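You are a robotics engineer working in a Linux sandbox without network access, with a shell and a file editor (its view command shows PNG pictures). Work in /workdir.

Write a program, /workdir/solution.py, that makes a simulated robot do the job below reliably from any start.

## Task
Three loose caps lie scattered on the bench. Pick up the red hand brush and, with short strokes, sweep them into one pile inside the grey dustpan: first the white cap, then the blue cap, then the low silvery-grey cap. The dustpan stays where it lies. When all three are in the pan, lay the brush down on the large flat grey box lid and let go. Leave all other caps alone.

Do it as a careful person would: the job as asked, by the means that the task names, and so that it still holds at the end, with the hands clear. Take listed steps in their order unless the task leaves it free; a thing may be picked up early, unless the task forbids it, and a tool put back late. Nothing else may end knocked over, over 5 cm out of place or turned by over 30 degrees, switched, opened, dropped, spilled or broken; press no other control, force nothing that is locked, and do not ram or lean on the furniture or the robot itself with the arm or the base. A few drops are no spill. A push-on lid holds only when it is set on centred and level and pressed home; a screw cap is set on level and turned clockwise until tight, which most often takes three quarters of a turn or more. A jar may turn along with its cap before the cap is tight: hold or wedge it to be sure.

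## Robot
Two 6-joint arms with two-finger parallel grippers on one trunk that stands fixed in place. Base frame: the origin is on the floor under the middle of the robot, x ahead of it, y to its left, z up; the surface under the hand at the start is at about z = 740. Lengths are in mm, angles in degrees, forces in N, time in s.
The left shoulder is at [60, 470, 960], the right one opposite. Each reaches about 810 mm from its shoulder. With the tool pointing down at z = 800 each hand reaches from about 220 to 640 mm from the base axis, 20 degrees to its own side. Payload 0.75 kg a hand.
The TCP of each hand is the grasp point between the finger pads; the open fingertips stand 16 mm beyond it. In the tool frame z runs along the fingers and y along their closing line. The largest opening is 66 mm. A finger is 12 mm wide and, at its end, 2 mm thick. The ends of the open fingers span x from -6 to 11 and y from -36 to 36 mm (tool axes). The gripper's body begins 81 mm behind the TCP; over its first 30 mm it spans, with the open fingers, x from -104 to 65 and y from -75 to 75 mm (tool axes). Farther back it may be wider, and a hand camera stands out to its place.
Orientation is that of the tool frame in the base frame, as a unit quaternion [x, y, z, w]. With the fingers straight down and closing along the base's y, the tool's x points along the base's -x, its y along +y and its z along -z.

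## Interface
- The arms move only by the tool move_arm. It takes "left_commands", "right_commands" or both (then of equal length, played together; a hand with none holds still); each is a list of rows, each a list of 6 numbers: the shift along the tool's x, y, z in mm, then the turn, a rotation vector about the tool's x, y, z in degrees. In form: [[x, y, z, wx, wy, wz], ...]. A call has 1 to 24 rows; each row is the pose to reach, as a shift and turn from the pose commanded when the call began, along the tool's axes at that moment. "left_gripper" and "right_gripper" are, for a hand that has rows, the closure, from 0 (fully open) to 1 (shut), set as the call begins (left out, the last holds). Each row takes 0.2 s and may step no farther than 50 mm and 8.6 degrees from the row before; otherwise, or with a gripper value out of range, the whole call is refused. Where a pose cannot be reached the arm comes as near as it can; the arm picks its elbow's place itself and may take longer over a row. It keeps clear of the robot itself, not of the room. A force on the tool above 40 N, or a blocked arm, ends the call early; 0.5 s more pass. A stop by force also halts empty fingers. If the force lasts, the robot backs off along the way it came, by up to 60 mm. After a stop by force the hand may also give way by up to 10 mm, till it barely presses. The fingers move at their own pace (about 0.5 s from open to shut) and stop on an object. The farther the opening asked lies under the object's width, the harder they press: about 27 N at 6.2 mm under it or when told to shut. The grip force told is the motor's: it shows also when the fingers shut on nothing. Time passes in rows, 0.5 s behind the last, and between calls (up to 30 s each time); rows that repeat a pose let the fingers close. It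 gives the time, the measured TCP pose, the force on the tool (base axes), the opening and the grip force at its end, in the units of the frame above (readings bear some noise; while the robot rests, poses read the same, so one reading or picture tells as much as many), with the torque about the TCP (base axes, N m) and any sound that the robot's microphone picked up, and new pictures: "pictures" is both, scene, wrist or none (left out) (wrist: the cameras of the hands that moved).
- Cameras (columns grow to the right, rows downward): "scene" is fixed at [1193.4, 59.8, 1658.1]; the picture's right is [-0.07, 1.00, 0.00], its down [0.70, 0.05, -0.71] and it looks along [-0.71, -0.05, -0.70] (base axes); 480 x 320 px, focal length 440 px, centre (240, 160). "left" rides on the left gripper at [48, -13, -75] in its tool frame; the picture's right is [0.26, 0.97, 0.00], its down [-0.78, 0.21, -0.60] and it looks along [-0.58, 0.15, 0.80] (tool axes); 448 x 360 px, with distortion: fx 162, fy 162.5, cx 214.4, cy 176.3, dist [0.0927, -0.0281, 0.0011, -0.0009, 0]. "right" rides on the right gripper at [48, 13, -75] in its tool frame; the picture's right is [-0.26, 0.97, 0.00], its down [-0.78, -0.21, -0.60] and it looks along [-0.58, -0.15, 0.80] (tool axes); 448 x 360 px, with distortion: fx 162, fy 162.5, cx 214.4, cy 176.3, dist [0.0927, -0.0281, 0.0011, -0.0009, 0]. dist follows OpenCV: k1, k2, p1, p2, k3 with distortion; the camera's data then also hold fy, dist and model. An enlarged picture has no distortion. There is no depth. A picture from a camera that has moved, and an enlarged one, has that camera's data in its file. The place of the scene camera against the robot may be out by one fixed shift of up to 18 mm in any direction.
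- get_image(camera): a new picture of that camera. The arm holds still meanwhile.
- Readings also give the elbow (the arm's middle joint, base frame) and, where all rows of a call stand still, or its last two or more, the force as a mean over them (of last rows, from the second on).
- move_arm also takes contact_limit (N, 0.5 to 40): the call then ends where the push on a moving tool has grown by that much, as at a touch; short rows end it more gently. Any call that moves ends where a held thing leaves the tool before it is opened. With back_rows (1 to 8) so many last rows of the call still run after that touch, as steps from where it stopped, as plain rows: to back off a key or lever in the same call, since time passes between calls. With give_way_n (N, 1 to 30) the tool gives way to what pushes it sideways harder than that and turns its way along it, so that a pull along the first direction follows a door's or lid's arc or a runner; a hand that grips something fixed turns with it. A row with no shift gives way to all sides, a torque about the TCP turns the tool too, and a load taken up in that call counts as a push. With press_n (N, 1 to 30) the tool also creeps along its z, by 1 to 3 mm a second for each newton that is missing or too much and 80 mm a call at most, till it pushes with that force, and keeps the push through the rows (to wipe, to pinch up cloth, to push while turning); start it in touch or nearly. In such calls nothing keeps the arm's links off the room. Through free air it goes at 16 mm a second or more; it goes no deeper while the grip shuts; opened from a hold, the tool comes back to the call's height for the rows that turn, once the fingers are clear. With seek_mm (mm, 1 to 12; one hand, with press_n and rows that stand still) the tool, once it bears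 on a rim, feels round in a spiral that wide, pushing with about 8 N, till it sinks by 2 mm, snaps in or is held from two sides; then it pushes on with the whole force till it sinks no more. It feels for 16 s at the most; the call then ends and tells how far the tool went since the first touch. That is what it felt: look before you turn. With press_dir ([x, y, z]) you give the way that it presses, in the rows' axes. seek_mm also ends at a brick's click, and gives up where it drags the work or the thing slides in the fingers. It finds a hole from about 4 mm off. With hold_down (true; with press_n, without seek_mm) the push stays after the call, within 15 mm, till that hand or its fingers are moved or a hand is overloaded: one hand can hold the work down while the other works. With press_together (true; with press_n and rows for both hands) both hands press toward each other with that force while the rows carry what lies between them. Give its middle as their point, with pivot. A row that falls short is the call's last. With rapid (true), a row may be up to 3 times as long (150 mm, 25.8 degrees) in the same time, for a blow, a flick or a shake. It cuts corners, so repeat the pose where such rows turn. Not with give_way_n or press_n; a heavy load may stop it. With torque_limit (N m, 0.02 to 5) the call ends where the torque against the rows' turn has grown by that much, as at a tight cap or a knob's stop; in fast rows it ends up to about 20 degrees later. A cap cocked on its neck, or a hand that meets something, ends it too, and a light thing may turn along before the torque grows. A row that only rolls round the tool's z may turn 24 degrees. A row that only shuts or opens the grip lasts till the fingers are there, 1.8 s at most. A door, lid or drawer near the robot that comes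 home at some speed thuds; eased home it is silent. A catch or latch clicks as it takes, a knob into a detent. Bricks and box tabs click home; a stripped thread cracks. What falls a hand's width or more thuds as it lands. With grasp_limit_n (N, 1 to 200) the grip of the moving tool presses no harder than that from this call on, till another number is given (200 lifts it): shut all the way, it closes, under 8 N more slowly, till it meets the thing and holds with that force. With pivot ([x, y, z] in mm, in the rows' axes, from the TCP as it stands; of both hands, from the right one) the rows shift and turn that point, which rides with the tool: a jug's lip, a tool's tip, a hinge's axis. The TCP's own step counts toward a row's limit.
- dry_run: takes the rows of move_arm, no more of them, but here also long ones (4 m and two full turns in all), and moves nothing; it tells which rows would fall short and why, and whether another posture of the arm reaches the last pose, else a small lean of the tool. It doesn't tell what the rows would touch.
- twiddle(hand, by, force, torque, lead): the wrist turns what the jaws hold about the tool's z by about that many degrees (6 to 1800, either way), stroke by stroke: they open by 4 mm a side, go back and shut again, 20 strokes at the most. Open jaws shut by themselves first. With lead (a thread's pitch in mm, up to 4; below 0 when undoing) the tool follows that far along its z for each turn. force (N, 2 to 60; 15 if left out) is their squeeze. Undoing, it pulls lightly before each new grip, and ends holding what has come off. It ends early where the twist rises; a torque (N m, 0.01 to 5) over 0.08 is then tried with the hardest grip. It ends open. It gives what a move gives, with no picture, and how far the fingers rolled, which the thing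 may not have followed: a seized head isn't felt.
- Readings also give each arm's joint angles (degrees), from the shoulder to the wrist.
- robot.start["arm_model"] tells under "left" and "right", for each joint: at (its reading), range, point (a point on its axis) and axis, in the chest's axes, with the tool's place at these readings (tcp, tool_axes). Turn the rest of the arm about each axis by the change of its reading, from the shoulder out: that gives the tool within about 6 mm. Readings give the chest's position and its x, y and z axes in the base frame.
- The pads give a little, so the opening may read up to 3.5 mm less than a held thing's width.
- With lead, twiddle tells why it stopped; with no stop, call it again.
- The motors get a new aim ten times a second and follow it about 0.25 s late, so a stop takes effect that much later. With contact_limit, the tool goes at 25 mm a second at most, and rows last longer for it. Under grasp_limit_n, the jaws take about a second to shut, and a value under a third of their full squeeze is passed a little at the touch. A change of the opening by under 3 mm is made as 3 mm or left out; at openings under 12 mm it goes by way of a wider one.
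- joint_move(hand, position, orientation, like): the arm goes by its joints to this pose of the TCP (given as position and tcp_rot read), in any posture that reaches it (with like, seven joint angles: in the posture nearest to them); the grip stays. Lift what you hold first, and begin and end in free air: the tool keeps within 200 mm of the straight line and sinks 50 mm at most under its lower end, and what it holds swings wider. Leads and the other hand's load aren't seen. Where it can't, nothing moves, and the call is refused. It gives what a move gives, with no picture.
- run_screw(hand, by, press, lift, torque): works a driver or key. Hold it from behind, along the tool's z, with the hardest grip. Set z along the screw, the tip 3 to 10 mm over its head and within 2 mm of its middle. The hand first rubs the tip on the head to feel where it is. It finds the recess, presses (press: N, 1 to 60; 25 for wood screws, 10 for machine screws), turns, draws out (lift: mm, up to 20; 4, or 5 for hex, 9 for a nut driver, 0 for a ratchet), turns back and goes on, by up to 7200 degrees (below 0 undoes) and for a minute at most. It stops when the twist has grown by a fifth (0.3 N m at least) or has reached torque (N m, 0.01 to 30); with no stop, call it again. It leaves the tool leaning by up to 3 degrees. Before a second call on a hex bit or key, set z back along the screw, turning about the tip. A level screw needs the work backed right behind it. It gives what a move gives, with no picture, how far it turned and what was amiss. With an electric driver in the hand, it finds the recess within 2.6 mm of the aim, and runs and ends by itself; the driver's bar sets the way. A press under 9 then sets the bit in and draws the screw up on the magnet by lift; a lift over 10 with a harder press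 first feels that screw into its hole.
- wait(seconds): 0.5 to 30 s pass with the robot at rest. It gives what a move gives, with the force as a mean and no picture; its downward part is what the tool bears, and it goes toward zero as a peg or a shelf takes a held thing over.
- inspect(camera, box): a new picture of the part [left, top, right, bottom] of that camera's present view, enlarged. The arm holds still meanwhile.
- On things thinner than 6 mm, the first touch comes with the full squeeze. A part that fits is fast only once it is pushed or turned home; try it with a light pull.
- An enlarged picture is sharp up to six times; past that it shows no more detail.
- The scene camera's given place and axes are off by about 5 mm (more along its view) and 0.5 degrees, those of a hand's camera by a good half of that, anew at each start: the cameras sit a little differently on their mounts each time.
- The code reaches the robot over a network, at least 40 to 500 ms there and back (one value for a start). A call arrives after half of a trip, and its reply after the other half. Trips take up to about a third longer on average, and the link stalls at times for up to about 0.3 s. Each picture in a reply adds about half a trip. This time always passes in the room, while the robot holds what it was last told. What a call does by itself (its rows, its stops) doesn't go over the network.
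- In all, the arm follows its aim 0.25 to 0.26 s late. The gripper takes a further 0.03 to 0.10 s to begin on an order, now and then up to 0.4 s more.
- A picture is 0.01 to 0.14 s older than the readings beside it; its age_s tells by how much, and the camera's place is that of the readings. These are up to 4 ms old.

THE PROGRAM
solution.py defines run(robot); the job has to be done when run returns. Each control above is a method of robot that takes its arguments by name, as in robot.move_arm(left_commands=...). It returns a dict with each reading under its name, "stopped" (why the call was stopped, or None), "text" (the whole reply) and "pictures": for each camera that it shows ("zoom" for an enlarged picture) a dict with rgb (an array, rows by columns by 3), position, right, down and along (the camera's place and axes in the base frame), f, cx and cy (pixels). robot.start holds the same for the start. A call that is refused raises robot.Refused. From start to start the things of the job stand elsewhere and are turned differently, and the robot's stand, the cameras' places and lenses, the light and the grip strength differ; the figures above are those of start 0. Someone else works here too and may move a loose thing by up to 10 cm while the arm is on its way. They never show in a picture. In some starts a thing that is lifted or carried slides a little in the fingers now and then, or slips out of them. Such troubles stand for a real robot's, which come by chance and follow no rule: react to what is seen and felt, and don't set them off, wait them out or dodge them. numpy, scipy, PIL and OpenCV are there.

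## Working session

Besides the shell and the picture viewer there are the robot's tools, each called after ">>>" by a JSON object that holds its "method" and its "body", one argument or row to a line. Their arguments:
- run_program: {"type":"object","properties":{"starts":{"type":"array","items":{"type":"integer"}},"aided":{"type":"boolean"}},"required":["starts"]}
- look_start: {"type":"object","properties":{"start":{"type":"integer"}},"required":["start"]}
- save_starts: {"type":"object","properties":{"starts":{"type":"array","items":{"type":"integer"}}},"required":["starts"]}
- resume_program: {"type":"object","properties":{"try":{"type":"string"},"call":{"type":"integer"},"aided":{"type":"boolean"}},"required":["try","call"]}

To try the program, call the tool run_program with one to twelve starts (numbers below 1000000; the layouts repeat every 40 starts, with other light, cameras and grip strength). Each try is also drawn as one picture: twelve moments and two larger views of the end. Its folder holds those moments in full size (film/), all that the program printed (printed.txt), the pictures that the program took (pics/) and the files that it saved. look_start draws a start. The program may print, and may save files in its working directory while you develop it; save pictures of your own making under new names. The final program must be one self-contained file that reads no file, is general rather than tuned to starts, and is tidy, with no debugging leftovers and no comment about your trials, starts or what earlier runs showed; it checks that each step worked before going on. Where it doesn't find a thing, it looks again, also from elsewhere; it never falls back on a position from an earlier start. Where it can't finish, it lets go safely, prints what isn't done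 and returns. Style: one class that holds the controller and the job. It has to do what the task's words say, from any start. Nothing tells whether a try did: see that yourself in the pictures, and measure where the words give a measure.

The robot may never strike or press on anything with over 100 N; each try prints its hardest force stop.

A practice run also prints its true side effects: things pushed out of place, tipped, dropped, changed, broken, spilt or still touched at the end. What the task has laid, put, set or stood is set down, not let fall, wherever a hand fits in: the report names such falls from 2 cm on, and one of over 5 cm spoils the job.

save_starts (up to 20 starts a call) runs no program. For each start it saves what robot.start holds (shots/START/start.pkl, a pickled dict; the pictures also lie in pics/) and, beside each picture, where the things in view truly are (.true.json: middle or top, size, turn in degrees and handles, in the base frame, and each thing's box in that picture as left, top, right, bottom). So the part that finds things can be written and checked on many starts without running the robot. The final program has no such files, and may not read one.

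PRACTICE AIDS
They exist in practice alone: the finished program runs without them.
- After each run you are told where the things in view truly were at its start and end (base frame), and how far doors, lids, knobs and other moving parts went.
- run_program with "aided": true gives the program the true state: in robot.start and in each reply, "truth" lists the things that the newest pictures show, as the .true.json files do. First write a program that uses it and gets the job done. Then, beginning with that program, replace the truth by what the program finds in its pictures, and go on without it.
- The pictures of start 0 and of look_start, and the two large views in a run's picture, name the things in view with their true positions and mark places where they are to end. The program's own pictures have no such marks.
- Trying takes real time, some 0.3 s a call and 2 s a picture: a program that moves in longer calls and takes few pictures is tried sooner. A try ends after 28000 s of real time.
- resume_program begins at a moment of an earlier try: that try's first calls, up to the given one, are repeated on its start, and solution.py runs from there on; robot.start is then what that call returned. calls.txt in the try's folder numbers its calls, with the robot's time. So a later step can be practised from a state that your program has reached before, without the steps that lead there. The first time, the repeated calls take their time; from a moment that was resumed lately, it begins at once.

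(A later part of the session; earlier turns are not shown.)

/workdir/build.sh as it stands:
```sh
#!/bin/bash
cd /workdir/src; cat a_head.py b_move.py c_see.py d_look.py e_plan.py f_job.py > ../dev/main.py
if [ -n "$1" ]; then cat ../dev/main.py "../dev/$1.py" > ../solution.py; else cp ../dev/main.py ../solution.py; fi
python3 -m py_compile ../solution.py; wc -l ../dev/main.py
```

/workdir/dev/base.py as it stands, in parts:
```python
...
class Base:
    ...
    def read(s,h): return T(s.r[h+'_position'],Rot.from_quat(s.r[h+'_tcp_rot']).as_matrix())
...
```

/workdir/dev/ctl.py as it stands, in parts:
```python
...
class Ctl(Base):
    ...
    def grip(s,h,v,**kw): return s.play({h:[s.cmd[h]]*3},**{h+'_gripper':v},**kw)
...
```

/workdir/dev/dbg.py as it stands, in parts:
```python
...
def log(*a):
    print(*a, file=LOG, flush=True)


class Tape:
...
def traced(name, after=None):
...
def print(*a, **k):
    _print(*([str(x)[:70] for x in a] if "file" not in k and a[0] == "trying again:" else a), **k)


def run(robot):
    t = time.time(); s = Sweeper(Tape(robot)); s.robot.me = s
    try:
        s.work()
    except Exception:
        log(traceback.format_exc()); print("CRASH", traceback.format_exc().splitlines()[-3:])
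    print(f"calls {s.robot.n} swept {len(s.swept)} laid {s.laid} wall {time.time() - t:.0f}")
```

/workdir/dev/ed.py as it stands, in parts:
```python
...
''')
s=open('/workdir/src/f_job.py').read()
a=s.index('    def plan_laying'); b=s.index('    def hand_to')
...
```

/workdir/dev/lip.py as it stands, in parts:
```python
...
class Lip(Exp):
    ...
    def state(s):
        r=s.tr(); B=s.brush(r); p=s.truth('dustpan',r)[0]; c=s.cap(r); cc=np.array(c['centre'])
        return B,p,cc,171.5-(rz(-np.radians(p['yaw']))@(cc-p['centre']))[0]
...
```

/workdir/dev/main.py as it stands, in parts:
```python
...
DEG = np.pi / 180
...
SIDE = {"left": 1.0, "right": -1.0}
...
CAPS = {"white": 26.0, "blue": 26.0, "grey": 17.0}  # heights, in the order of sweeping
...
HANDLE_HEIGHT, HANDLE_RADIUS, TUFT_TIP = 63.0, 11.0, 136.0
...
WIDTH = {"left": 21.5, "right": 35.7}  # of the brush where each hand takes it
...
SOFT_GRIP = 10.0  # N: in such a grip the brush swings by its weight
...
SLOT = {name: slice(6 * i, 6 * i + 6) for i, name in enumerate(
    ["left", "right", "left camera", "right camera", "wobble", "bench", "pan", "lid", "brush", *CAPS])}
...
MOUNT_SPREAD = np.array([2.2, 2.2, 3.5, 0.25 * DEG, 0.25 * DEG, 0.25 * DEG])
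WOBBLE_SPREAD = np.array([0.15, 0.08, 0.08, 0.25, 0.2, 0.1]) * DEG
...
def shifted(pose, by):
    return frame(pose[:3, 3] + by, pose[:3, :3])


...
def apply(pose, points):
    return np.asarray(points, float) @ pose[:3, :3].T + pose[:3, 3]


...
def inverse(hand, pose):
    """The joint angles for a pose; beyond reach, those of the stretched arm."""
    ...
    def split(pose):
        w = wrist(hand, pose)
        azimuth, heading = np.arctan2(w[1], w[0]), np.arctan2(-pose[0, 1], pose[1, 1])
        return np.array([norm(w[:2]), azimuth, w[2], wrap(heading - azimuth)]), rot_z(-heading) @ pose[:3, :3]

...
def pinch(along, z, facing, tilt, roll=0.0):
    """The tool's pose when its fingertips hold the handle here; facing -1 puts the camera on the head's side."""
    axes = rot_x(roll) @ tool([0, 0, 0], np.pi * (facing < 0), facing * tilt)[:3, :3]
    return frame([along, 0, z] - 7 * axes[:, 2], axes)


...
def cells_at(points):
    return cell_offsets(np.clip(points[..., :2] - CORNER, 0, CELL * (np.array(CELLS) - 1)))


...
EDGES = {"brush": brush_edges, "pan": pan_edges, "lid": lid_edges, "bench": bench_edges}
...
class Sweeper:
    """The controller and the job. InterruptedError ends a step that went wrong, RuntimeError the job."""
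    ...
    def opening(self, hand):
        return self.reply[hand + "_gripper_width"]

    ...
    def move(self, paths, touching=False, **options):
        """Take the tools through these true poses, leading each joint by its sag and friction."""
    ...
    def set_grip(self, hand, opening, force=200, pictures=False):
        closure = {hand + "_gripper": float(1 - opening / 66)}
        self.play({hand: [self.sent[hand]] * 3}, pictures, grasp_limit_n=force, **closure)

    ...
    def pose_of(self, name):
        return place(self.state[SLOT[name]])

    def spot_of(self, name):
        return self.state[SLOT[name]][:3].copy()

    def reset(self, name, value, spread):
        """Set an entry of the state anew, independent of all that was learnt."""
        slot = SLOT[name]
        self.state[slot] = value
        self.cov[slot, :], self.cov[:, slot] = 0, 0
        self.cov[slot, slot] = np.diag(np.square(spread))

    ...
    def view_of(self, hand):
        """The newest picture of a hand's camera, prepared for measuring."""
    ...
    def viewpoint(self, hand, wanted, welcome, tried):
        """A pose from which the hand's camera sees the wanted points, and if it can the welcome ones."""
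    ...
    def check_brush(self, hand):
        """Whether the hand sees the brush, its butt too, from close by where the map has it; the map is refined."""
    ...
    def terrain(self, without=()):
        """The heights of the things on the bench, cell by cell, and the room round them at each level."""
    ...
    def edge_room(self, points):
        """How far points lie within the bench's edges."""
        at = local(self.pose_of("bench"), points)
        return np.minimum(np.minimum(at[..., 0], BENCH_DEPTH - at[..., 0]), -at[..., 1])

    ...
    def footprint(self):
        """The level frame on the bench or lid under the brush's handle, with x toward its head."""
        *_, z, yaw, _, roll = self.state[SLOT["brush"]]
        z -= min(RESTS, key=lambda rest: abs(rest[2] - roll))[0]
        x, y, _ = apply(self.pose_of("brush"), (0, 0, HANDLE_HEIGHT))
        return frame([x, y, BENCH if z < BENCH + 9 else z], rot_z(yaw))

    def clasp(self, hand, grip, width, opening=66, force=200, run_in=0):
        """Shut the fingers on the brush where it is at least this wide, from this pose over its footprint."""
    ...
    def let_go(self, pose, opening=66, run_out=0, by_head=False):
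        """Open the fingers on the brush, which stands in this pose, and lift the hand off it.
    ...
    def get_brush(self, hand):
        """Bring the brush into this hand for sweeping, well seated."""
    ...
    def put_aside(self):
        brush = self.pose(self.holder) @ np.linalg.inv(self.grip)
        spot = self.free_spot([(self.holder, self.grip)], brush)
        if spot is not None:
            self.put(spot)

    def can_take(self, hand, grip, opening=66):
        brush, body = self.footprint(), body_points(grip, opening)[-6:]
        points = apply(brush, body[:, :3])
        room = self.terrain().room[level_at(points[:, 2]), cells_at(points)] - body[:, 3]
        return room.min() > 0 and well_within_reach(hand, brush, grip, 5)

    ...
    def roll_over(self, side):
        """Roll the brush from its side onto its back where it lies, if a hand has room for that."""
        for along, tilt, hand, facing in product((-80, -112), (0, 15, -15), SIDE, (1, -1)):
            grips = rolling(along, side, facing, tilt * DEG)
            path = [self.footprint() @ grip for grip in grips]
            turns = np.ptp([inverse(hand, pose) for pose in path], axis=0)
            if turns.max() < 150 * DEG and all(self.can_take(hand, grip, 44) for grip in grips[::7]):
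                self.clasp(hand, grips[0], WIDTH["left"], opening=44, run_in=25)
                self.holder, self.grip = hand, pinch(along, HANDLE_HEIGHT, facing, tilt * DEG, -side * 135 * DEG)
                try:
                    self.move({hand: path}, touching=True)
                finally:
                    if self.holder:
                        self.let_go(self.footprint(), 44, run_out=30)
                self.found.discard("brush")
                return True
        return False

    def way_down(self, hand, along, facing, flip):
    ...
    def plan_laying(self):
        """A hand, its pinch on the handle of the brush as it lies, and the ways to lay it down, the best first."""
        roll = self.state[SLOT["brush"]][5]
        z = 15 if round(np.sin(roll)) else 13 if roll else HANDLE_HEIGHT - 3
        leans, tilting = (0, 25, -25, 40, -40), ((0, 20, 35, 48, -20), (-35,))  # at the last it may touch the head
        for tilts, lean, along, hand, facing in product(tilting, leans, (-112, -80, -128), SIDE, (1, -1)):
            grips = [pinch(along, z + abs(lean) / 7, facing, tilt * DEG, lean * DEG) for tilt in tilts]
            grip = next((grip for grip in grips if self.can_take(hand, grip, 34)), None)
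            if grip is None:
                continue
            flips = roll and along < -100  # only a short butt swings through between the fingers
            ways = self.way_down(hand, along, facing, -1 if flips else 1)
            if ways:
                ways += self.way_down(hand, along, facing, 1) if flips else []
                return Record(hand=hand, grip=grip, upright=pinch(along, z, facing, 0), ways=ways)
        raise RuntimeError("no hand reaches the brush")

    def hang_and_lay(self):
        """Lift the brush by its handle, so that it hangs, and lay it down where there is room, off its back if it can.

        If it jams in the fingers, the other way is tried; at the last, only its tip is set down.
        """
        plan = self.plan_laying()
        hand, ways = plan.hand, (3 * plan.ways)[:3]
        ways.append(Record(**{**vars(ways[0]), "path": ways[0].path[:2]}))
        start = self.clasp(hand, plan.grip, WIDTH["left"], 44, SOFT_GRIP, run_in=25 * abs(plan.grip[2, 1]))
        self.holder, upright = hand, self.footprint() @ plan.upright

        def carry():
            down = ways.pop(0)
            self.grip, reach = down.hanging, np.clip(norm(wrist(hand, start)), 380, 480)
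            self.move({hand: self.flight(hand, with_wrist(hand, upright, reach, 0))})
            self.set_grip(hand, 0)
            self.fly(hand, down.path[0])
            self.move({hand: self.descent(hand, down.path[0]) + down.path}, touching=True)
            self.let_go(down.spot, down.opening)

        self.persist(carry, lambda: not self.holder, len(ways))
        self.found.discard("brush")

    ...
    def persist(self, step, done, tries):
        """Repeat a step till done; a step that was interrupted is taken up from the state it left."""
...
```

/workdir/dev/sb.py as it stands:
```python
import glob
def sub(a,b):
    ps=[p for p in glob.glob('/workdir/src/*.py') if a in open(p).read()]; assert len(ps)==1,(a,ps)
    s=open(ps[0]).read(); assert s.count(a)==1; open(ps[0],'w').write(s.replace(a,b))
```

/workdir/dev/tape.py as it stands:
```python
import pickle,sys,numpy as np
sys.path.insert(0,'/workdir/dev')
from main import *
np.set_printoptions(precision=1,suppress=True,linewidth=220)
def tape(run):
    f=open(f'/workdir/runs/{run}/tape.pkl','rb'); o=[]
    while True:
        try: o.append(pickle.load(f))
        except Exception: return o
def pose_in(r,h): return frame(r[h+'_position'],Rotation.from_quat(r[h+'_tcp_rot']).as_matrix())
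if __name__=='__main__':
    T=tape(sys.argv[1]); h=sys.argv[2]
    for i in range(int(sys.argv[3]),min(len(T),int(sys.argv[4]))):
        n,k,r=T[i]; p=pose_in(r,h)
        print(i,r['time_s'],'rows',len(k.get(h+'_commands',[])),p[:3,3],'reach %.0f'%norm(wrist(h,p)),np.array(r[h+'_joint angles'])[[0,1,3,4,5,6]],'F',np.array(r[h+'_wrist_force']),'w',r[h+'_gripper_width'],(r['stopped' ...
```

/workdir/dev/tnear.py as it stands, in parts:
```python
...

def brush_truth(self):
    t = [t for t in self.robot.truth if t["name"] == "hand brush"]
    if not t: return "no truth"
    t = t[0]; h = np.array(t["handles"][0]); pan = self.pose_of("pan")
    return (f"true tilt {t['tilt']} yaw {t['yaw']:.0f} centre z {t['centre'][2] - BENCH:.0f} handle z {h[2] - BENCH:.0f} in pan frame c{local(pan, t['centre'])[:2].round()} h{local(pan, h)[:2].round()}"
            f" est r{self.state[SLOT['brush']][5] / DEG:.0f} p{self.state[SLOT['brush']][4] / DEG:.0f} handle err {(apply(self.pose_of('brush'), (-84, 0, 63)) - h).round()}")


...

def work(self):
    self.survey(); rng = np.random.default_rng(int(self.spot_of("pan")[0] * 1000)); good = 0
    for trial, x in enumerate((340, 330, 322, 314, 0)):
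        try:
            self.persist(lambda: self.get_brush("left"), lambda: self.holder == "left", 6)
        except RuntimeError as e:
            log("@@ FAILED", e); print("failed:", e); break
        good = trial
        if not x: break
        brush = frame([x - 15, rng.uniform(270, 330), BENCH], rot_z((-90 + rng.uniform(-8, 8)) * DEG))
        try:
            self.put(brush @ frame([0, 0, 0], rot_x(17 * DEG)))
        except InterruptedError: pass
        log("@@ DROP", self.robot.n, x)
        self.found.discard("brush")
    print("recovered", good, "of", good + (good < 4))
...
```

```bash
cd /workdir/dev; PYTHONPATH=. python - <<'E'
from sb import sub
sub('''        if self.opening(hand) < 60:
            self.set_grip(hand, 66)
        in_place = self.check_brush(hand)
''','''        in_place = self.check_brush(hand)
''')
sub('''            self.put_aside()
        pose = self.viewpoint(''','''            self.put_aside()
        if self.holder != hand and self.opening(hand) < 60:  # shut fingers hide the middle of the picture
            self.set_grip(hand, 66)
        pose = self.viewpoint(''')
E
for r in 075_start419 084_start717 089_start757; do echo == $r; grep -v "look \|track_caps" ../runs/$r/log.txt | grep -B1 -A1 "STOPPED\|find_brush" | cut -c1-110 | head -24; done
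```

```text
== 075_start419
[86 175s] search_brush True brush[ 325 -152]/-71/r-90/z18 e[-39 -15]/-1.9
[86 175s] find_brush brush[ 325 -152]/-71/r-90/z18 e[-39 -15]/-1.9
[88 196s] check_brush left True brush[ 321 -150]/-72/r-90/z19 e[-43 -13]/-2.9
   STOPPED 92 stopped in row 10 (left hand): the held thing left
[95 220s] search_brush True brush[339 -46]/-50/r-90/z18 e[-33 -26]/-2.6
[95 220s] find_brush brush[339 -46]/-50/r-90/z18 e[-33 -26]/-2.6
[99 234s] check_brush left False brush[338 -46]/-50/r-90/z18 e[-34 -26]/-2.6
[103 249s] search_brush True brush[341 -47]/-49/r-90/z17 e[-31 -27]/-1.9
[103 249s] find_brush brush[341 -47]/-49/r-90/z17 e[-31 -27]/-1.9
[105 259s] check_brush left True brush[340 -46]/-50/r-90/z19 e[-32 -26]/-2.8
--
[116 286s] search_brush True brush[403   3]/-49/r180/z70 e[-1 -2]/-1.5
[116 286s] find_brush brush[403   3]/-49/r180/z70 e[-1 -2]/-1.5
[118 291s] check_brush left True brush[404   3]/-49/r180/z70 e[ 0 -2]/-1.9
--
[132 327s] search_brush True brush[360 272]/91/r0/z0 e[-1  1]/-0.1
[132 327s] find_brush brush[360 272]/91/r0/z0 e[-1  1]/-0.1
Traceback (most recent call last):
== 084_start717
[157 470s] find_cap blue[696  36] pan[647 305]/-136 door 920 age 5 seat 16/26 w 21.5 OFF along -2 side 6
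   STOPPED 158 stopped in row 11 (left hand): the held thing left
[158 474s] put raised the brush left the hand
[162 490s] search_brush True brush[414 -20]/-27/r90/z20
[162 490s] find_brush brush[414 -20]/-27/r90/z20
[165 504s] check_brush left True brush[413 -17]/-28/r90/z19
[171 520s] search_brush True brush[413 -17]/-28/r90/z18
[171 520s] find_brush brush[413 -17]/-28/r90/z18
[173 528s] check_brush left True brush[414 -18]/-28/r90/z18
   STOPPED 177 stopped in row 10 (left hand): the held thing left
[181 555s] search_brush False brush[356 -37]/73/r0/z0
[182 559s] search_brush True brush[373 -38]/-31/r90/z18
[182 559s] find_brush brush[373 -38]/-31/r90/z18
[185 582s] check_brush left True brush[376 -31]/-30/r90/z17
[200 626s] search_brush True brush[343  68]/-90/r0/z-0
[200 626s] find_brush brush[343  68]/-90/r0/z-0
[202 632s] check_brush left True brush[344  68]/-90/r0/z-1
== 089_start757
[9 1037s] check_brush right True brush[ 323 -151]/-41/r90/z18
   STOPPED 13 stopped in row 6 (right hand): the held thing left
[15 1055s] search_brush True brush[ 316 -235]/-39/r180/z69
[15 1055s] find_brush brush[ 316 -235]/-39/r180/z69
[17 1062s] check_brush right False brush[ 316 -234]/-39/r180/z69
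[19 1065s] search_brush True brush[ 315 -169]/-45/r90/z17
[19 1065s] find_brush brush[ 315 -169]/-45/r90/z17
[20 1079s] check_brush right False brush[ 315 -169]/-45/r90/z17
[22 1082s] search_brush True brush[ 253 -181]/134/r180/z71
[22 1082s] find_brush brush[ 253 -181]/134/r180/z71
[23 1087s] check_brush right True brush[ 254 -182]/134/r180/z70
   STOPPED 25 stopped in row 8 (right hand): the force on the to
[27 1098s] search_brush True brush[ 321 -172]/-46/r90/z18
[27 1098s] find_brush brush[ 321 -172]/-46/r90/z18
[30 1108s] check_brush right True brush[ 322 -173]/-46/r90/z18
   STOPPED 32 stopped in row 6 (right hand): the force on the to
[34 1122s] search_brush True brush[ 320 -158]/-48/r90/z17
[34 1122s] find_brush brush[ 320 -158]/-48/r90/z17
[37 1131s] check_brush right False brush[ 326 -165]/-48/r90/z18
--
[40 1141s] search_brush True brush[ 309 -150]/-46/r90/z18
[40 1141s] find_brush brush[ 309 -150]/-46/r90/z18
[41 1157s] check_brush right True brush[ 315 -155]/-47/r90/z18
   STOPPED 45 stopped in row 4 (right hand): the force on the to
```

```bash
cd /workdir/dev; PYTHONPATH=. python - <<'E'
from sb import sub
sub('''            path = [self.footprint() @ grip for grip in grips]
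            turns = np.ptp([inverse(hand, pose) for pose in path], axis=0)
            if turns.max() < 150 * DEG and all(self.can_take(hand, grip, 44) for grip in grips[::7]):
                self.clasp(hand, grips[0], WIDTH["left"], opening=44, run_in=25)
                self.holder, self.grip = hand, pinch(along, HANDLE_HEIGHT, facing, tilt * DEG, -side * 135 * DEG)
                try:
                    self.move({hand: path}, touching=True)
                finally:
                    if self.holder:
                        self.let_go(self.footprint(), 44, run_out=30)
                self.found.discard("brush")
                return True
        return False
''','''            turns = np.ptp([inverse(hand, self.footprint() @ grip) for grip in grips], axis=0)
            if turns.max() < 150 * DEG and all(self.can_take(hand, grip, 44) for grip in grips[::7]):
                self.shove(hand, grips)
                return True
        return False

    def draw_clear(self, hand, grip):
        """Draw the brush toward a hand that has to lean to it, if there is room; lifted, it might roll out."""
        steps = np.linspace(0, 60, 5)[:, None] * [0, -np.sign(grip[1, 2]), 0.05]
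        outline = [(x, 0, z) for x in range(-140, 141, 20) for z in (HANDLE_HEIGHT, 30, 5) if x >= 0 or z > 30]
        track = apply(self.pose_of("brush"), outline) + steps[2:, None] @ self.footprint()[:3, :3].T
        free = self.terrain().outside[cells_at(track)].min() > 12 and self.edge_room(track[-1]).min() > 0
        if not free or not self.can_take(hand, shifted(grip, steps[-1]), 34):
            return False
        self.shove(hand, [shifted(grip, step) for step in steps])
        return True

    def shove(self, hand, grips):
        """Take the handle and move it without lifting the brush, through these tool poses over its footprint."""
        start = self.clasp(hand, grips[0], WIDTH["left"], opening=44, run_in=25)
        self.holder, self.grip = hand, np.linalg.inv(self.pose_of("brush")) @ start
        try:
            self.move({hand: [self.footprint() @ grip for grip in grips]}, touching=True)
        finally:
            if self.holder:
                self.let_go(self.footprint(), 44, run_out=30)
        self.found.discard("brush")
''')
sub('''                return Record(hand=hand, grip=grip, upright=''','''                return Record(hand=hand, grip=grip, leans=bool(lean), upright=''')
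sub('''        plan = self.plan_laying()
''','''        plan = self.plan_laying()
        if plan.leans and self.draw_clear(plan.hand, plan.grip):
            return
''')
E
python - <<'E'
s=open('/workdir/dev/dbg.py').read()
i=s.index('def run(robot):')
t=open('/workdir/dev/tnear.py').read()
bt=t[t.index('def brush_truth'):t.index('def work(self)')]
open('/workdir/dev/tres.py','w').write(s[:i]+bt+'''
traced("draw_clear", lambda self, r, *a: f"@@ {r}")
def load(run):
    f = open(f"/workdir/runs/{run}/tape.pkl", "rb"); o = []
    while True:
        try: o.append(pickle.load(f))
        except Exception: return o


def run(robot):
    name, call = open("/workdir/dev/tres.txt").read().split(); T = load(name); call = int(call)
    s = Sweeper(Tape(robot)); s.robot.me = s
    s.reply = T[1][2]
    for h in SIDE: s.view_of(h)
    s.reply = robot.start; state = T[call + 1][2]["state"].copy(); s.state = state.copy(); s.found = set(EDGES) | set(CAPS)
    for h in SIDE:
        s.reset(h, state[SLOT[h]], 2 * WOBBLE_SPREAD); s.reset(h + " camera", state[SLOT[h + " camera"]], MOUNT_SPREAD / 3)
    for k in (*EDGES, *CAPS): s.reset(k, state[SLOT[k]], [4, 4, .5, .01 * (k not in CAPS), 0, 0])
    s.found.discard("brush")
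    try:
        s.persist(lambda: s.get_brush("left"), lambda: s.holder == "left", 6); print("recovered")
    except Exception:
        log(traceback.format_exc()); print("FAILED", traceback.format_exc().splitlines()[-1:])
''')
E
cd ..; echo "104_start2044 166" > dev/tres.txt; ./build.sh tres; awk 'length>120' src/*.py
```

```text
1871 ../dev/main.py
```

>>> {"method": "resume_program", "body": {
  "try": "104_start2044",
  "call": 166,
  "aided": true
}}

```text
start 2044: the program ran to its end; ended at 493 s after 26 calls; force stops 1, the hardest at 40 N; side effects: hand brush was dropped, not set down; picture: runs/105_start2044/film.png
truly, at the start (base frame, mm): hand brush middle [379.0, -182.0, 779.0], turned 100.0 degrees; ribbed cap middle [526.0, -41.0, 753.0], turned 153.0 degrees; dustpan middle [573.0, 293.0, 772.0], turned 62.0 degrees; ribbed cap middle [400.0, 10.0, 753.0], turned -90.0 degrees; short-shot cap middle [264.0, 94.0, 748.0], turned 130.0 degrees; packing box lid middle [567.0, -292.0, 749.0], turned 87.0 degrees
truly, at the end (base frame, mm): hand brush middle [194.0, 182.0, 770.0], turned 87.0 degrees; dustpan middle [573.0, 293.0, 772.0], turned 62.0 degrees; ribbed cap middle [405.0, 8.0, 753.0], turned -91.0 degrees; short-shot cap middle [349.0, 31.0, 748.0], turned 73.0 degrees; packing box lid middle [567.0, -292.0, 749.0], turned 87.0 degrees; marker pen middle [490.0, -650.0, 749.0], turned -70.0 degrees; sponge middle [590.0, -640.0, 756.0]
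truly, parts that move: right bench drawer slides from 0 (shut) to 360 (open) mm: 0 at the start, 0 to 0 on the way, 0 at the end; mould cleaner spray button slides from 0 (shut) to 3 (open) mm: -0 at the start, -0 to -0 on the way, -0 at the end; left bench drawer slides from 0 (shut) to 360 (open) mm: 0 at the start, 0 to 0 on the way, 0 at the end
trying again: stopped in row 9 (left hand): the force on the tool passed its limit a
trying again: the brush left the hand
trying again: stopped in row 10 (left hand): the held thing left the tool; the comma
trying again: the brush left the hand
FAILED ['RuntimeError: no hand reaches the brush']
```

```bash
cd /workdir; grep -v "look \|track_caps" runs/105_start2044/log.txt | cut -c1-190 | head -30; cd dev; python tape.py 105_start2044 left 1 27
```

```text
[3 422s] search_brush True brush[304 241]/79/r-90/z18 e[45 -9]/-3.2
[3 422s] find_brush brush[304 241]/79/r-90/z18 e[45 -9]/-3.2
[3 422s] find_brush @@ true tilt 90 yaw 82 centre z 18 handle z 18 in pan frame c[ 363. -261.] h[ 452. -253.] est r-90 p1 handle err [3. 2. 1.]
[3 422s] roll_over @@ False
[3 422s] plan_laying @@ left lean 25 at [242.4 253.7]
[3 422s] draw_clear @@ False
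[4 428s] check_brush left True brush[304 241]/79/r-90/z18 e[45 -9]/-3.2
   STOPPED 6 stopped in row 9 (left hand): the force on the too
[6 434s] clasp raised stopped in row 9 (left hand): the force 
[6 434s] hang_and_lay raised stopped in row 9 (left hand): the force 
[9 440s] search_brush True brush[304 239]/78/r-90/z17 e[ 45 -11]/-3.8
[9 440s] find_brush brush[304 239]/78/r-90/z17 e[ 45 -11]/-3.8
[9 440s] find_brush @@ true tilt 90 yaw 82 centre z 18 handle z 18 in pan frame c[ 364. -262.] h[ 452. -254.] est r-90 p1 handle err [ 2.  1. -1.]
[9 440s] roll_over @@ False
[9 440s] plan_laying @@ left lean 25 at [242.1 251.9]
[9 440s] draw_clear @@ False
[10 447s] check_brush left True brush[304 239]/79/r-90/z17 e[ 45 -11]/-3.3
[13 454s] clasp @@ left w 28.2 true tilt 90 yaw 81 centre z 18 handle z 18 in pan frame c[ 365. -263.] h[ 453. -258.] est r-90 p1 handle err [ 6. -1. -0.]
   STOPPED 14 stopped in row 6 (left hand): the held thing left 
[14 457s] hang_and_lay @@
[17 462s] search_brush True brush[287 243]/83/r-90/z17 e[48 -4]/-3.7
[17 462s] find_brush brush[287 243]/83/r-90/z17 e[48 -4]/-3.7
[17 462s] find_brush @@ true tilt 90 yaw 87 centre z 18 handle z 18 in pan frame c[ 377. -277.] h[ 463. -262.] est r-90 p1 handle err [5. 3. 0.]
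[17 462s] roll_over @@ False
[17 462s] plan_laying @@ left lean 40 at [224.5 250.7]
[17 462s] draw_clear @@ False
[18 473s] check_brush left True brush[287 242]/83/r-90/z17 e[48 -5]/-3.8
[21 480s] clasp @@ left w 30.7 true tilt 89 yaw 86 centre z 18 handle z 18 in pan frame c[ 378. -279.] h[ 465. -266.] est r-90 p1 handle err [8. 1. 0.]
   STOPPED 22 stopped in row 10 (left hand): the held thing left
[23 485s] hang_and_lay @@
1 417.5 rows 3 [278.2 151.5 967. ] reach 387 [ 71.8   2.5 111.8 -37.3  62.9  92.5] F [  2.7 -10.9  -0.9] w 65.9 
2 419.0 rows 4 [204.  135.  977.8] reach 408 [ 75.3   0.7 106.6 -16.7  70.2  83.3] F [ 1.   1.6 -8.4] w 65.9 
3 421.5 rows 7 [280.4 303.  981.2] reach 355 [ 34.6 -12.9 119.4   3.7  74.3  21. ] F [10.5 -8.3  0.8] w 65.9 
4 427.7 rows 2 [279.1 306.1 978.3] reach 353 [ 34.5 -12.8 119.9   3.3  74.5  20.6] F [1.4 0.5 4.4] w 65.9 
5 431.7 rows 16 [224.8 149.  887.2] reach 385 [ 45.   15.3 112.3  36.8  67.8 111. ] F [-9.7 11.   2.5] w 44.2 
6 434.0 rows 9 [229.3 143.3 802.2] reach 375 [ 44.4  27.2 114.8  44.1  56.2  99.8] F [-1.1  2.8  3.5] w 44.8 stopped in row 9 (
7 435.5 rows 3 [229.4 144.  802. ] reach 375 [ 44.3  27.2 114.7  43.8  56.3  99.8] F [-1.   1.4  0.9] w 65.6 
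8 438.3 rows 10 [265.8 211.3 971.9] reach 399 [ 50.   -1.4 108.9   2.6  74.8 141.8] F [ 1.2  0.6 -9.7] w 65.6 
9 440.3 rows 6 [ 364.8  359.2 1055.2] reach 444 [ 18.2  -5.2  97.1   2.9  90.3 139.9] F [ 1.4  0.4 -9.8] w 65.6 
10 447.1 rows 4 [303.9 368.3 976.5] reach 347 [ 20.4 -14.  121.4   3.1  74.8 157.4] F [13.  -3.6  3.3] w 65.6 
11 449.8 rows 10 [231.4 175.4 884.6] reach 418 [ 49.   19.1 104.   19.   79.4 123.3] F [-10.2  11.6   0. ] w 43.8 
12 452.2 rows 9 [226.4 175.2 770.6] reach 404 [ 49.6  33.3 107.6  21.2  63.  117.9] F [ 5.7 -2.2  9.7] w 43.5 
13 454.5 rows 3 [225.  175.4 769. ] reach 403 [ 49.8  33.4 107.8  21.3  62.7 117.9] F [ 2.4 -2.9  5.3] w 28.2 
14 456.7 rows 14 [225.3 175.1 919.1] reach 426 [ 49.9  15.7 101.8  18.6  85.1 125.5] F [ 1.8 -3.2  2.5] w 0.0 stopped in row 6 (
15 458.4 rows 3 [225.5 175.1 918.7] reach 426 [ 50.   15.7 101.9  18.5  84.9 125.5] F [ 3.4 -3.1  1.4] w 65.9 
16 460.2 rows 6 [204.6 132.5 973.4] reach 432 [ 65.2   5.4 100.2   3.   77.1 127.6] F [ 1.4 -0.6 -6.4] w 65.9 
17 462.2 rows 6 [ 320.   155.7 1053.2] reach 508 [ 48.8  11.   77.3   3.2  94.  140.9] F [-11.8  13.2  -8.2] w 65.9 
18 472.7 rows 4 [257.1 126.2 974.5] reach 504 [ 62.4  21.7  78.7  -4.5  98.7 155. ] F [-10.1  17.9  -5.1] w 65.9 
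19 474.8 rows 7 [222.8 138.7 893.1] reach 461 [ 48.4  29.3  92.1  29.4  92.8 126.2] F [ 0.9 -1.8  4.9] w 44.2 
20 477.2 rows 9 [213.7 137.  776.5] reach 451 [ 49.2  42.5  95.2  31.3  78.2 119.1] F [ 6.2 -2.7  7.7] w 43.8 
21 479.5 rows 3 [212.9 137.1 774.7] reach 450 [ 49.3  42.5  95.4  31.3  77.8 119.1] F [ 8.3 -5.9  5.2] w 30.7 
22 482.6 rows 16 [ 212.6  141.8 1046. ] reach 503 [ 49.3  18.2  79.   32.5 113.9 138.4] F [ 2.2 -3.3  0.8] w 13.4 stopped in row 10 
23 484.7 rows 7 [ 244.    69.3 1098.5] reach 563 [ 63.8  20.3  54.9   3.5 107.4 149.3] F [-8.1 18.  -9.7] w 0.0 
24 486.3 rows 3 [ 244.8   67.6 1099.1] reach 563 [ 64.   20.3  54.6   3.1 107.1 149.3] F [-6.2 13.2 -7.6] w 65.9 
25 489.8 rows 14 [210.9 -17.3 970.8] reach 560 [ 78.5  35.3  56.  -14.7  92.8  96. ] F [-3.8 24.1 -4.9] w 65.9 
26 493.3 rows 13 [ 263.3   65.3 1056.6] reach 545 [61.9 20.4 62.8  3.3 98.3 63.9] F [-5.2  7.2 -1.8] w 65.9 
```

```bash
cd /workdir/dev; PYTHONPATH=. python - <<'E'
from sb import sub
sub('''free = self.terrain().outside[cells_at(track)]''','''free = self.terrain(CAPS).outside[cells_at(track)]''')
E
cd ..; ./build.sh tres; awk 'length>120' src/*.py
```

```text
1871 ../dev/main.py
```

>>> {"method": "resume_program", "body": {
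  "try": "104_start2044",
  "call": 166,
  "aided": true
}}

```text
start 2044: the program ran to its end; ended at 613 s after 78 calls; force stops 0; side effects: hand brush is still touched; picture: runs/106_start2044/film.png
truly, at the start (base frame, mm): hand brush middle [379.0, -182.0, 779.0], turned 100.0 degrees; ribbed cap middle [526.0, -41.0, 753.0], turned 153.0 degrees; dustpan middle [573.0, 293.0, 772.0], turned 62.0 degrees; ribbed cap middle [400.0, 10.0, 753.0], turned -90.0 degrees; short-shot cap middle [264.0, 94.0, 748.0], turned 130.0 degrees; packing box lid middle [567.0, -292.0, 749.0], turned 87.0 degrees
truly, at the end (base frame, mm): hand brush middle [354.0, 280.0, 897.0], turned 92.0 degrees; ribbed cap middle [748.0, 463.0, 753.0], turned 95.0 degrees; dustpan middle [573.0, 293.0, 772.0], turned 62.0 degrees; ribbed cap middle [400.0, -2.0, 753.0], turned -90.0 degrees; packing box lid middle [567.0, -292.0, 749.0], turned 87.0 degrees; marker pen middle [490.0, -650.0, 749.0], turned -70.0 degrees; sponge middle [590.0, -640.0, 756.0]
truly, parts that move: left bench drawer slides from 0 (shut) to 360 (open) mm: 0 at the start, 0 to 0 on the way, 0 at the end; mould cleaner spray button slides from 0 (shut) to 3 (open) mm: -0 at the start, -0 to -0 on the way, -0 at the end
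trying again: the grip missed the brush
trying again: the brush isn't where it was
recovered
```

```bash
cd /workdir; grep -v "look \|track_caps\|search_brush" runs/106_start2044/log.txt | cut -c1-190 | head -40
```

```text
[3 421s] find_brush brush[303 242]/79/r-90/z18 e[44 -8]/-3.2
[3 421s] find_brush @@ true tilt 90 yaw 82 centre z 18 handle z 18 in pan frame c[ 364. -261.] h[ 452. -253.] est r-90 p1 handle err [2. 3. 1.]
[3 421s] roll_over @@ False
[3 421s] plan_laying @@ left lean 25 at [241.7 254.2]
[4 427s] check_brush left True brush[304 241]/79/r-90/z18 e[45 -9]/-3.2
[7 435s] clasp @@ left w 22.1 true tilt 70 yaw 82 centre z 15 handle z 22 in pan frame c[ 366. -265.] h[ 453. -255.] est r-90 p1 handle err [ 5.  1. -3.]
[13 444s] draw_clear @@ True
[13 444s] hang_and_lay @@
[16 451s] find_brush brush[352 233]/82/r-90/z17 e[47 -7]/-3.5
[16 451s] find_brush @@ true tilt 90 yaw 86 centre z 18 handle z 18 in pan frame c[ 351. -216.] h[ 438. -201.] est r-90 p0 handle err [ 4.  1. -0.]
[16 451s] roll_over @@ False
[16 451s] plan_laying @@ left lean 0 at [289.6 241.6]
[17 456s] check_brush left True brush[352 234]/83/r-90/z17 e[47 -6]/-3.1
[20 464s] clasp @@ left w 22.1 true tilt 90 yaw 86 centre z 18 handle z 18 in pan frame c[ 351. -216.] h[ 438. -202.] est r-90 p0 handle err [ 4.  1. -1.]
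[29 489s] hang_and_lay @@
[32 496s] find_brush brush[520 121]/-32/r90/z18 e[26 31]/2.1
[32 496s] find_brush @@ true tilt 90 yaw -34 centre z 18 handle z 18 in pan frame c[388.  23.] h[405. -64.] est r90 p0 handle err [ 6. -6. -0.]
[33 499s] check_brush left True brush[520 121]/-32/r90/z18 e[26 31]/2.0
[37 508s] clasp raised the grip missed the brush
[37 508s] roll_over raised the grip missed the brush
[39 516s] find_brush brush[506 106]/-22/r90/z17 e[18 34]/1.6
[39 516s] find_brush @@ true tilt 90 yaw -24 centre z 18 handle z 18 in pan frame c[407.  27.] h[438. -56.] est r90 p0 handle err [ 4. -5. -1.]
[40 520s] check_brush left False brush[506 106]/-22/r90/z17 e[18 34]/1.5
[40 520s] clasp raised the brush isn't where it was
[40 520s] roll_over raised the brush isn't where it was
[42 523s] find_brush brush[506 108]/-22/r90/z17 e[18 36]/1.7
[42 523s] find_brush @@ true tilt 90 yaw -24 centre z 18 handle z 18 in pan frame c[407.  27.] h[438. -55.] est r90 p-0 handle err [ 3. -3. -1.]
[43 526s] check_brush left True brush[505 108]/-22/r90/z17 e[17 36]/1.8
[47 537s] clasp @@ left w 30.7 true tilt 89 yaw -22 centre z 18 handle z 19 in pan frame c[412.  28.] h[446. -53.] est r90 p-0 handle err [ 4.  4. -3.]
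[53 548s] roll_over @@ True
[56 559s] find_brush brush[477  33]/-22/r180/z69 e[ 1 -3]/-0.1
[56 559s] find_brush @@ true tilt 177 yaw -22 centre z 30 handle z 11 in pan frame c[446.  35.] h[457. -52.] est r180 p1 handle err [ 3. -3. -3.]
[56 559s] plan_laying @@ left lean 0 at [475.9  33.1]
[57 563s] check_brush left True brush[477  32]/-22/r180/z69 e[ 1 -4]/-0.2
[60 570s] clasp @@ left w 21.8 true tilt 177 yaw -22 centre z 30 handle z 11 in pan frame c[445.  35.] h[457. -51.] est r180 p1 handle err [ 3. -4. -3.]
[68 590s] hang_and_lay @@
[71 598s] find_brush brush[360 283]/91/r0/z-1 e[ 4 -3]/-0.3
[71 598s] find_brush @@ true tilt 0 yaw 91 centre z 39 handle z 63 in pan frame c[ 286. -192.] h[ 359. -149.] est r0 p2 handle err [ 3. -0.  2.]
[72 601s] check_brush left True brush[360 283]/91/r0/z-1 e[ 4 -3]/-0.2
[75 608s] clasp @@ left w 21.4 true tilt 0 yaw 91 centre z 39 handle z 63 in pan frame c[ 286. -193.] h[ 360. -150.] est r0 p2 handle err [5. 0. 2.]
```

```bash
cd /workdir/dev; PYTHONPATH=. python - <<'E'
from sb import sub
sub('''        start = self.clasp(hand, plan.grip, WIDTH["left"], 44, SOFT_GRIP, run_in=25 * abs(plan.grip[2, 1]))
''','''        force = 200 if plan.leans else SOFT_GRIP  # a hard grip turns the handle's faces to the pads
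        start = self.clasp(hand, plan.grip, WIDTH["left"], 44, force, run_in=25 * abs(plan.grip[2, 1]))
        if plan.leans:
            self.set_grip(hand, 0, SOFT_GRIP)
''')
E
cd ..; echo "075_start419 86" > dev/tres.txt; ./build.sh tres; awk 'length>120' src/*.py
```

```text
1874 ../dev/main.py
```

>>> {"method": "resume_program", "body": {
  "try": "075_start419",
  "call": 86,
  "aided": true
}}

```text
start 419: the program ran to its end; ended at 391 s after 78 calls; force stops 0; side effects: hand brush is still touched; picture: runs/107_start419/film.png
truly, at the start (base frame, mm): hand brush middle [307.0, -340.0, 779.0], turned 63.0 degrees; ribbed cap middle [592.0, -39.0, 753.0], turned -86.0 degrees; dustpan middle [634.0, 250.0, 772.0], turned 161.0 degrees; ribbed cap middle [384.0, -22.0, 753.0], turned 124.0 degrees; short-shot cap middle [275.0, 93.0, 748.0], turned 26.0 degrees; packing box lid middle [590.0, -290.0, 749.0], turned -90.0 degrees
truly, at the end (base frame, mm): hand brush middle [344.0, 314.0, 898.0], turned -91.0 degrees; ribbed cap middle [592.0, -39.0, 753.0], turned -86.0 degrees; dustpan middle [634.0, 250.0, 772.0], turned 161.0 degrees; ribbed cap middle [429.0, -3.0, 753.0], turned 131.0 degrees; short-shot cap middle [228.0, 149.0, 748.0], turned 21.0 degrees; packing box lid middle [613.0, -282.0, 749.0], turned -97.0 degrees; marker pen middle [490.0, -650.0, 749.0], turned -70.0 degrees
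truly, parts that move: right bench drawer slides from 0 (shut) to 360 (open) mm: 0 at the start, 0 to 0 on the way, 0 at the end; mould cleaner spray button slides from 0 (shut) to 3 (open) mm: -0 at the start, -0 to -0 on the way, -0 at the end; left bench drawer slides from 0 (shut) to 360 (open) mm: 0 at the start, 0 to 0 on the way, 0 at the end
trying again: the brush left the hand
recovered
```

```bash
cd /workdir; grep "@@\|STOP\|raised" runs/107_start419/log.txt | cut -c1-150 | head -30;  echo "104_start2044 174" > dev/tres.txt
```

```text
[2 182s] find_brush @@ true tilt 90 yaw -69 centre z 18 handle z 18 in pan frame c[  36. -454.] h[   1. -373.] est r-90 p1 handle err [ 3. -4.  1.]
[2 182s] roll_over @@ False
[2 182s] plan_laying @@ left lean 40 at [ 386.3 -132.7]
[2 182s] draw_clear @@ False
[7 207s] clasp @@ left w 30.2 true tilt 88 yaw -71 centre z 18 handle z 17 in pan frame c[  37. -452.] h[   5. -370.] est r-90 p0 handle err [-4. -4. 
   STOPPED 9 stopped in row 9 (left hand): the held thing left 
[9 212s] hang_and_lay @@
[12 223s] find_brush @@ true tilt 90 yaw -46 centre z 18 handle z 18 in pan frame c[  42. -383.] h[ -22. -323.] est r-90 p1 handle err [ 2. -2.  2.]
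[18 242s] clasp @@ left w 30.4 true tilt 88 yaw -47 centre z 18 handle z 18 in pan frame c[  45. -382.] h[ -18. -320.] est r-90 p0 handle err [-4. -3.
[24 252s] roll_over @@ True
[27 262s] find_brush @@ true tilt 90 yaw -55 centre z 18 handle z 18 in pan frame c[  36. -382.] h[ -17. -312.] est r-90 p1 handle err [ 1. -3.  1.]
[27 262s] plan_laying @@ left lean 0 at [405.4 -58. ]
[33 282s] clasp @@ left w 21.9 true tilt 90 yaw -55 centre z 18 handle z 18 in pan frame c[  36. -382.] h[ -17. -312.] est r-90 p0 handle err [ 2. -0.
[41 302s] hang_and_lay @@
[44 310s] find_brush @@ true tilt 90 yaw 86 centre z 18 handle z 18 in pan frame c[ -80. -108.] h[ -35. -184.] est r90 p0 handle err [2. 4. 1.]
[48 321s] clasp @@ left w 30.6 true tilt 88 yaw 88 centre z 18 handle z 19 in pan frame c[ -76. -107.] h[ -28. -182.] est r90 p0 handle err [-6.  4. -
[54 331s] roll_over @@ True
[57 340s] find_brush @@ true tilt 177 yaw 87 centre z 30 handle z 11 in pan frame c[-44. -93.] h[ -21. -176.] est r180 p3 handle err [2. 4. 0.]
[57 340s] plan_laying @@ left lean 0 at [404.1 235. ]
[61 353s] clasp @@ left w 21.8 true tilt 177 yaw 87 centre z 30 handle z 11 in pan frame c[-44. -94.] h[ -21. -177.] est r180 p3 handle err [2. 5. 1.]
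[69 372s] hang_and_lay @@
[71 378s] find_brush @@ true tilt 0 yaw -90 centre z 39 handle z 63 in pan frame c[-127.  -37.] h[-153.   44.] est r0 p2 handle err [-0.  1.  3.]
[75 387s] clasp @@ left w 21.7 true tilt 1 yaw -89 centre z 39 handle z 63 in pan frame c[-128.  -38.] h[-157.   42.] est r0 p2 handle err [3. 1. 4.]
```

>>> {"method": "resume_program", "body": {
  "try": "104_start2044",
  "call": 174,
  "aided": true
}}

```text
start 2044: the program ran to its end; ended at 579 s after 56 calls; force stops 0; side effects: hand brush is still touched; picture: runs/108_start2044/film.png
truly, at the start (base frame, mm): hand brush middle [379.0, -182.0, 779.0], turned 100.0 degrees; ribbed cap middle [526.0, -41.0, 753.0], turned 153.0 degrees; dustpan middle [573.0, 293.0, 772.0], turned 62.0 degrees; ribbed cap middle [400.0, 10.0, 753.0], turned -90.0 degrees; short-shot cap middle [264.0, 94.0, 748.0], turned 130.0 degrees; packing box lid middle [567.0, -292.0, 749.0], turned 87.0 degrees
truly, at the end (base frame, mm): hand brush middle [356.0, 270.0, 896.0], turned 92.0 degrees; ribbed cap middle [748.0, 463.0, 753.0], turned 95.0 degrees; dustpan middle [573.0, 293.0, 772.0], turned 62.0 degrees; ribbed cap middle [400.0, 10.0, 753.0], turned -90.0 degrees; packing box lid middle [567.0, -292.0, 749.0], turned 87.0 degrees; marker pen middle [490.0, -650.0, 749.0], turned -70.0 degrees; sponge middle [590.0, -640.0, 756.0]
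truly, parts that move: mould cleaner spray button slides from 0 (shut) to 3 (open) mm: -0 at the start, -0 to -0 on the way, -0 at the end
recovered
```

```bash
cd /workdir; grep "@@\|STOP\|raised" runs/108_start2044/log.txt | cut -c1-150 | head -30;  echo "104_start2044 182" > dev/tres.txt
```

```text
[3 444s] find_brush @@ true tilt 90 yaw 93 centre z 18 handle z 18 in pan frame c[ 367. -265.] h[ 451. -241.] est r-90 p1 handle err [ 0.  1. -0.]
[3 444s] roll_over @@ False
[3 444s] plan_laying @@ left lean 25 at [233.  245.6]
[3 444s] draw_clear @@ False
[7 456s] clasp @@ left w 22.7 true tilt 73 yaw 94 centre z 16 handle z 20 in pan frame c[ 369. -271.] h[ 453. -244.] est r-90 p1 handle err [ 3. -1. -
[17 483s] hang_and_lay @@
[20 490s] find_brush @@ true tilt 90 yaw -34 centre z 18 handle z 18 in pan frame c[385.  31.] h[402. -56.] est r90 p0 handle err [ 4. -7. -0.]
[24 502s] clasp @@ left w 30.4 true tilt 90 yaw -32 centre z 19 handle z 20 in pan frame c[390.  32.] h[409. -54.] est r90 p-0 handle err [ 5. -0. -3.
[30 512s] roll_over @@ True
[33 522s] find_brush @@ true tilt 177 yaw -33 centre z 30 handle z 11 in pan frame c[430.  32.] h[423. -54.] est r180 p3 handle err [ 4. -4. -1.]
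[33 522s] plan_laying @@ left lean 0 at [484.8  47.4]
[38 537s] clasp @@ left w 21.8 true tilt 177 yaw -34 centre z 30 handle z 11 in pan frame c[429.  33.] h[421. -53.] est r180 p2 handle err [ 2. -5. -1
[46 556s] hang_and_lay @@
[49 565s] find_brush @@ true tilt 0 yaw 91 centre z 39 handle z 63 in pan frame c[ 292. -187.] h[ 365. -144.] est r0 p2 handle err [ 4. -1.  1.]
[53 575s] clasp @@ left w 21.4 true tilt 0 yaw 90 centre z 39 handle z 63 in pan frame c[ 292. -188.] h[ 367. -147.] est r0 p2 handle err [7. 0. 1.]
```

```bash
cd /workdir/dev; PYTHONPATH=. python - <<'E'
from sb import sub
sub('''        track = apply(self.pose_of("brush"), outline) + steps[2:, None] @ self.footprint()[:3, :3].T
        free = self.terrain(CAPS).outside[cells_at(track)].min() > 12 and self.edge_room(track[-1]).min() > 0
''','''        track = apply(self.pose_of("brush"), outline) + steps[:, None] @ self.footprint()[:3, :3].T
        room = self.terrain(CAPS).outside[cells_at(track)]
        free = (room >= np.clip(room[0] - 3, 0, 12)).all() and self.edge_room(track[-1]).min() > 0
''')
E
cd ..; ./build.sh tres; awk 'length>120' src/*.py; cd dev; python - <<'E'
from tape import *
import main
for run,i in (('107_start419',3),('108_start2044',4),('106_start2044',4)):
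    T=tape(run); s=Sweeper(Record(start=T[0][2])); s.state=T[i][2]['state'].copy()
    p=s.plan_laying(); grip=p.grip
    steps = np.linspace(0, 60, 5)[:, None] * [0, -np.sign(grip[1, 2]), 0.05]
    outline = [(x, 0, z) for x in range(-140, 141, 20) for z in (HANDLE_HEIGHT, 30, 5) if x >= 0 or z > 30]
    track = apply(s.pose_of("brush"), outline) + steps[:, None] @ s.footprint()[:3, :3].T
    room = s.terrain(CAPS).outside[cells_at(track)]
    print(run,p.hand,p.leans,grip[:3,3],room.min(1),s.edge_room(track[-1]).min(),[s.can_take(p.hand, shifted(grip, st), 34) for st in steps],track[0,0],track[-1,0],[s.spot_of(c)[:2] for c in CAPS])
E
```

```text
1875 ../dev/main.py
107_start419 left True [-116.    -3.7   25.1] [36.2 51.2 66.2 78.8 93.8] 78.91852221510668 [True, True, True, False, False] [340.9  -0.3 759.3] [284.2 -19.7 762.3] [array([589.9, -39.5]), array([381.9, -21.6]), array([262.6,  95.9])]
108_start2044 left True [-112.    -3.    24.9] [158.8 143.8 128.8 113.8  98.8] 93.08263462863992 [True, np.False_, True, True, np.False_] [233.6 105.6 758.7] [293.6 105.9 761.7] [array([749. , 464.8]), array([400.1,   8.1]), array([270. ,  99.3])]
106_start2044 left True [-109.6   -2.8   24.5] [136.1 120.2 105.1  90.7  75.2] 73.59675700935601 [True, True, np.False_, np.False_, True] [214.4 116.8 759.2] [273.3 105.2 762.2] [array([749. , 464.8]), array([399.7,   8.4]), array([269.3,  99.5])]
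```

```bash
cd /workdir/dev; PYTHONPATH=. python - <<'E'
from sb import sub
s=open('/workdir/src/f_job.py').read()
old=s[s.index('        steps = np.linspace(0, 60, 5)'):s.index('    def shove(')]
sub(old,'''        outline = [(x, 0, z) for x in range(-140, 141, 20) for z in (HANDLE_HEIGHT, 30, 5) if x >= 0 or z > 30]
        for length in (60, 45, 30):
            steps = np.linspace(0, length, 5)[:, None] * [0, -np.sign(grip[1, 2]), 0.05]
            track = apply(self.pose_of("brush"), outline) + steps[:, None] @ self.footprint()[:3, :3].T
            room = self.terrain(CAPS).outside[cells_at(track)]
            free = (room >= np.clip(room[0] - 3, 0, 12)).all() and self.edge_room(track[-1]).min() > 0
            if free and self.can_take(hand, shifted(grip, steps[-1]), 34):
                self.shove(hand, [shifted(grip, step) for step in steps])
                return True
        return False

''')
E
cd ..; echo "075_start419 86" > dev/tres.txt; ./build.sh tres; awk 'length>120' src/*.py
```

```text
1876 ../dev/main.py
```

>>> {"method": "resume_program", "body": {
  "try": "075_start419",
  "call": 86,
  "aided": true
}}

```text
start 419: the program ran to its end; ended at 362 s after 67 calls; force stops 0; side effects: hand brush is still touched; picture: runs/109_start419/film.png
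truly, at the start (base frame, mm): hand brush middle [307.0, -340.0, 779.0], turned 63.0 degrees; ribbed cap middle [592.0, -39.0, 753.0], turned -86.0 degrees; dustpan middle [634.0, 250.0, 772.0], turned 161.0 degrees; ribbed cap middle [384.0, -22.0, 753.0], turned 124.0 degrees; short-shot cap middle [275.0, 93.0, 748.0], turned 26.0 degrees; packing box lid middle [590.0, -290.0, 749.0], turned -90.0 degrees
truly, at the end (base frame, mm): hand brush middle [343.0, 315.0, 896.0], turned -90.0 degrees; ribbed cap middle [592.0, -39.0, 753.0], turned -86.0 degrees; dustpan middle [634.0, 250.0, 772.0], turned 161.0 degrees; ribbed cap middle [417.0, -13.0, 753.0], turned 129.0 degrees; short-shot cap middle [275.0, 93.0, 748.0], turned 26.0 degrees; packing box lid middle [590.0, -290.0, 749.0], turned -90.0 degrees; marker pen middle [490.0, -650.0, 749.0], turned -70.0 degrees
truly, parts that move: mould cleaner spray button slides from 0 (shut) to 3 (open) mm: -0 at the start, -0 to -0 on the way, -0 at the end; left bench drawer slides from 0 (shut) to 360 (open) mm: 0 at the start, 0 to 0 on the way, 0 at the end
recovered
```

```bash
cd /workdir; grep "@@\|STOP\|raised" runs/109_start419/log.txt | cut -c1-130 | head -20;  echo "104_start2044 182" > dev/tres.txt
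```

```text
[2 181s] find_brush @@ true tilt 90 yaw -69 centre z 18 handle z 18 in pan frame c[  36. -454.] h[   1. -373.] est r-90 p1 handle 
[2 181s] roll_over @@ False
[2 181s] plan_laying @@ left lean 40 at [ 386.3 -132.7]
[7 207s] clasp @@ left w 30.2 true tilt 88 yaw -71 centre z 18 handle z 18 in pan frame c[  37. -452.] h[   5. -370.] est r-90 p0 
[13 216s] draw_clear @@ True
[13 216s] hang_and_lay @@
[16 228s] find_brush @@ true tilt 90 yaw -69 centre z 18 handle z 18 in pan frame c[  22. -458.] h[ -13. -377.] est r-90 p1 handle
[16 228s] roll_over @@ False
[16 228s] plan_laying @@ left lean 0 at [ 367.3 -130.9]
[22 251s] clasp @@ left w 21.9 true tilt 90 yaw -69 centre z 18 handle z 18 in pan frame c[  22. -459.] h[ -13. -379.] est r-90 p1
[30 271s] hang_and_lay @@
[33 280s] find_brush @@ true tilt 90 yaw 86 centre z 18 handle z 18 in pan frame c[ -78. -112.] h[ -33. -187.] est r90 p1 handle e
[37 291s] clasp @@ left w 30.7 true tilt 90 yaw 89 centre z 19 handle z 20 in pan frame c[ -73. -110.] h[ -24. -183.] est r90 p1 h
[43 301s] roll_over @@ True
[46 310s] find_brush @@ true tilt 177 yaw 89 centre z 30 handle z 11 in pan frame c[-38. -99.] h[ -13. -181.] est r180 p3 handle e
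[46 310s] plan_laying @@ left lean 0 at [406.5 226.6]
[50 323s] clasp @@ left w 21.9 true tilt 177 yaw 89 centre z 30 handle z 11 in pan frame c[-37. -99.] h[ -11. -181.] est r180 p3 h
[58 342s] hang_and_lay @@
[60 348s] find_brush @@ true tilt 0 yaw -89 centre z 39 handle z 63 in pan frame c[-123.  -35.] h[-151.   45.] est r0 p2 handle er
[64 358s] clasp @@ left w 21.6 true tilt 0 yaw -89 centre z 39 handle z 63 in pan frame c[-123.  -36.] h[-152.   44.] est r0 p2 ha
```

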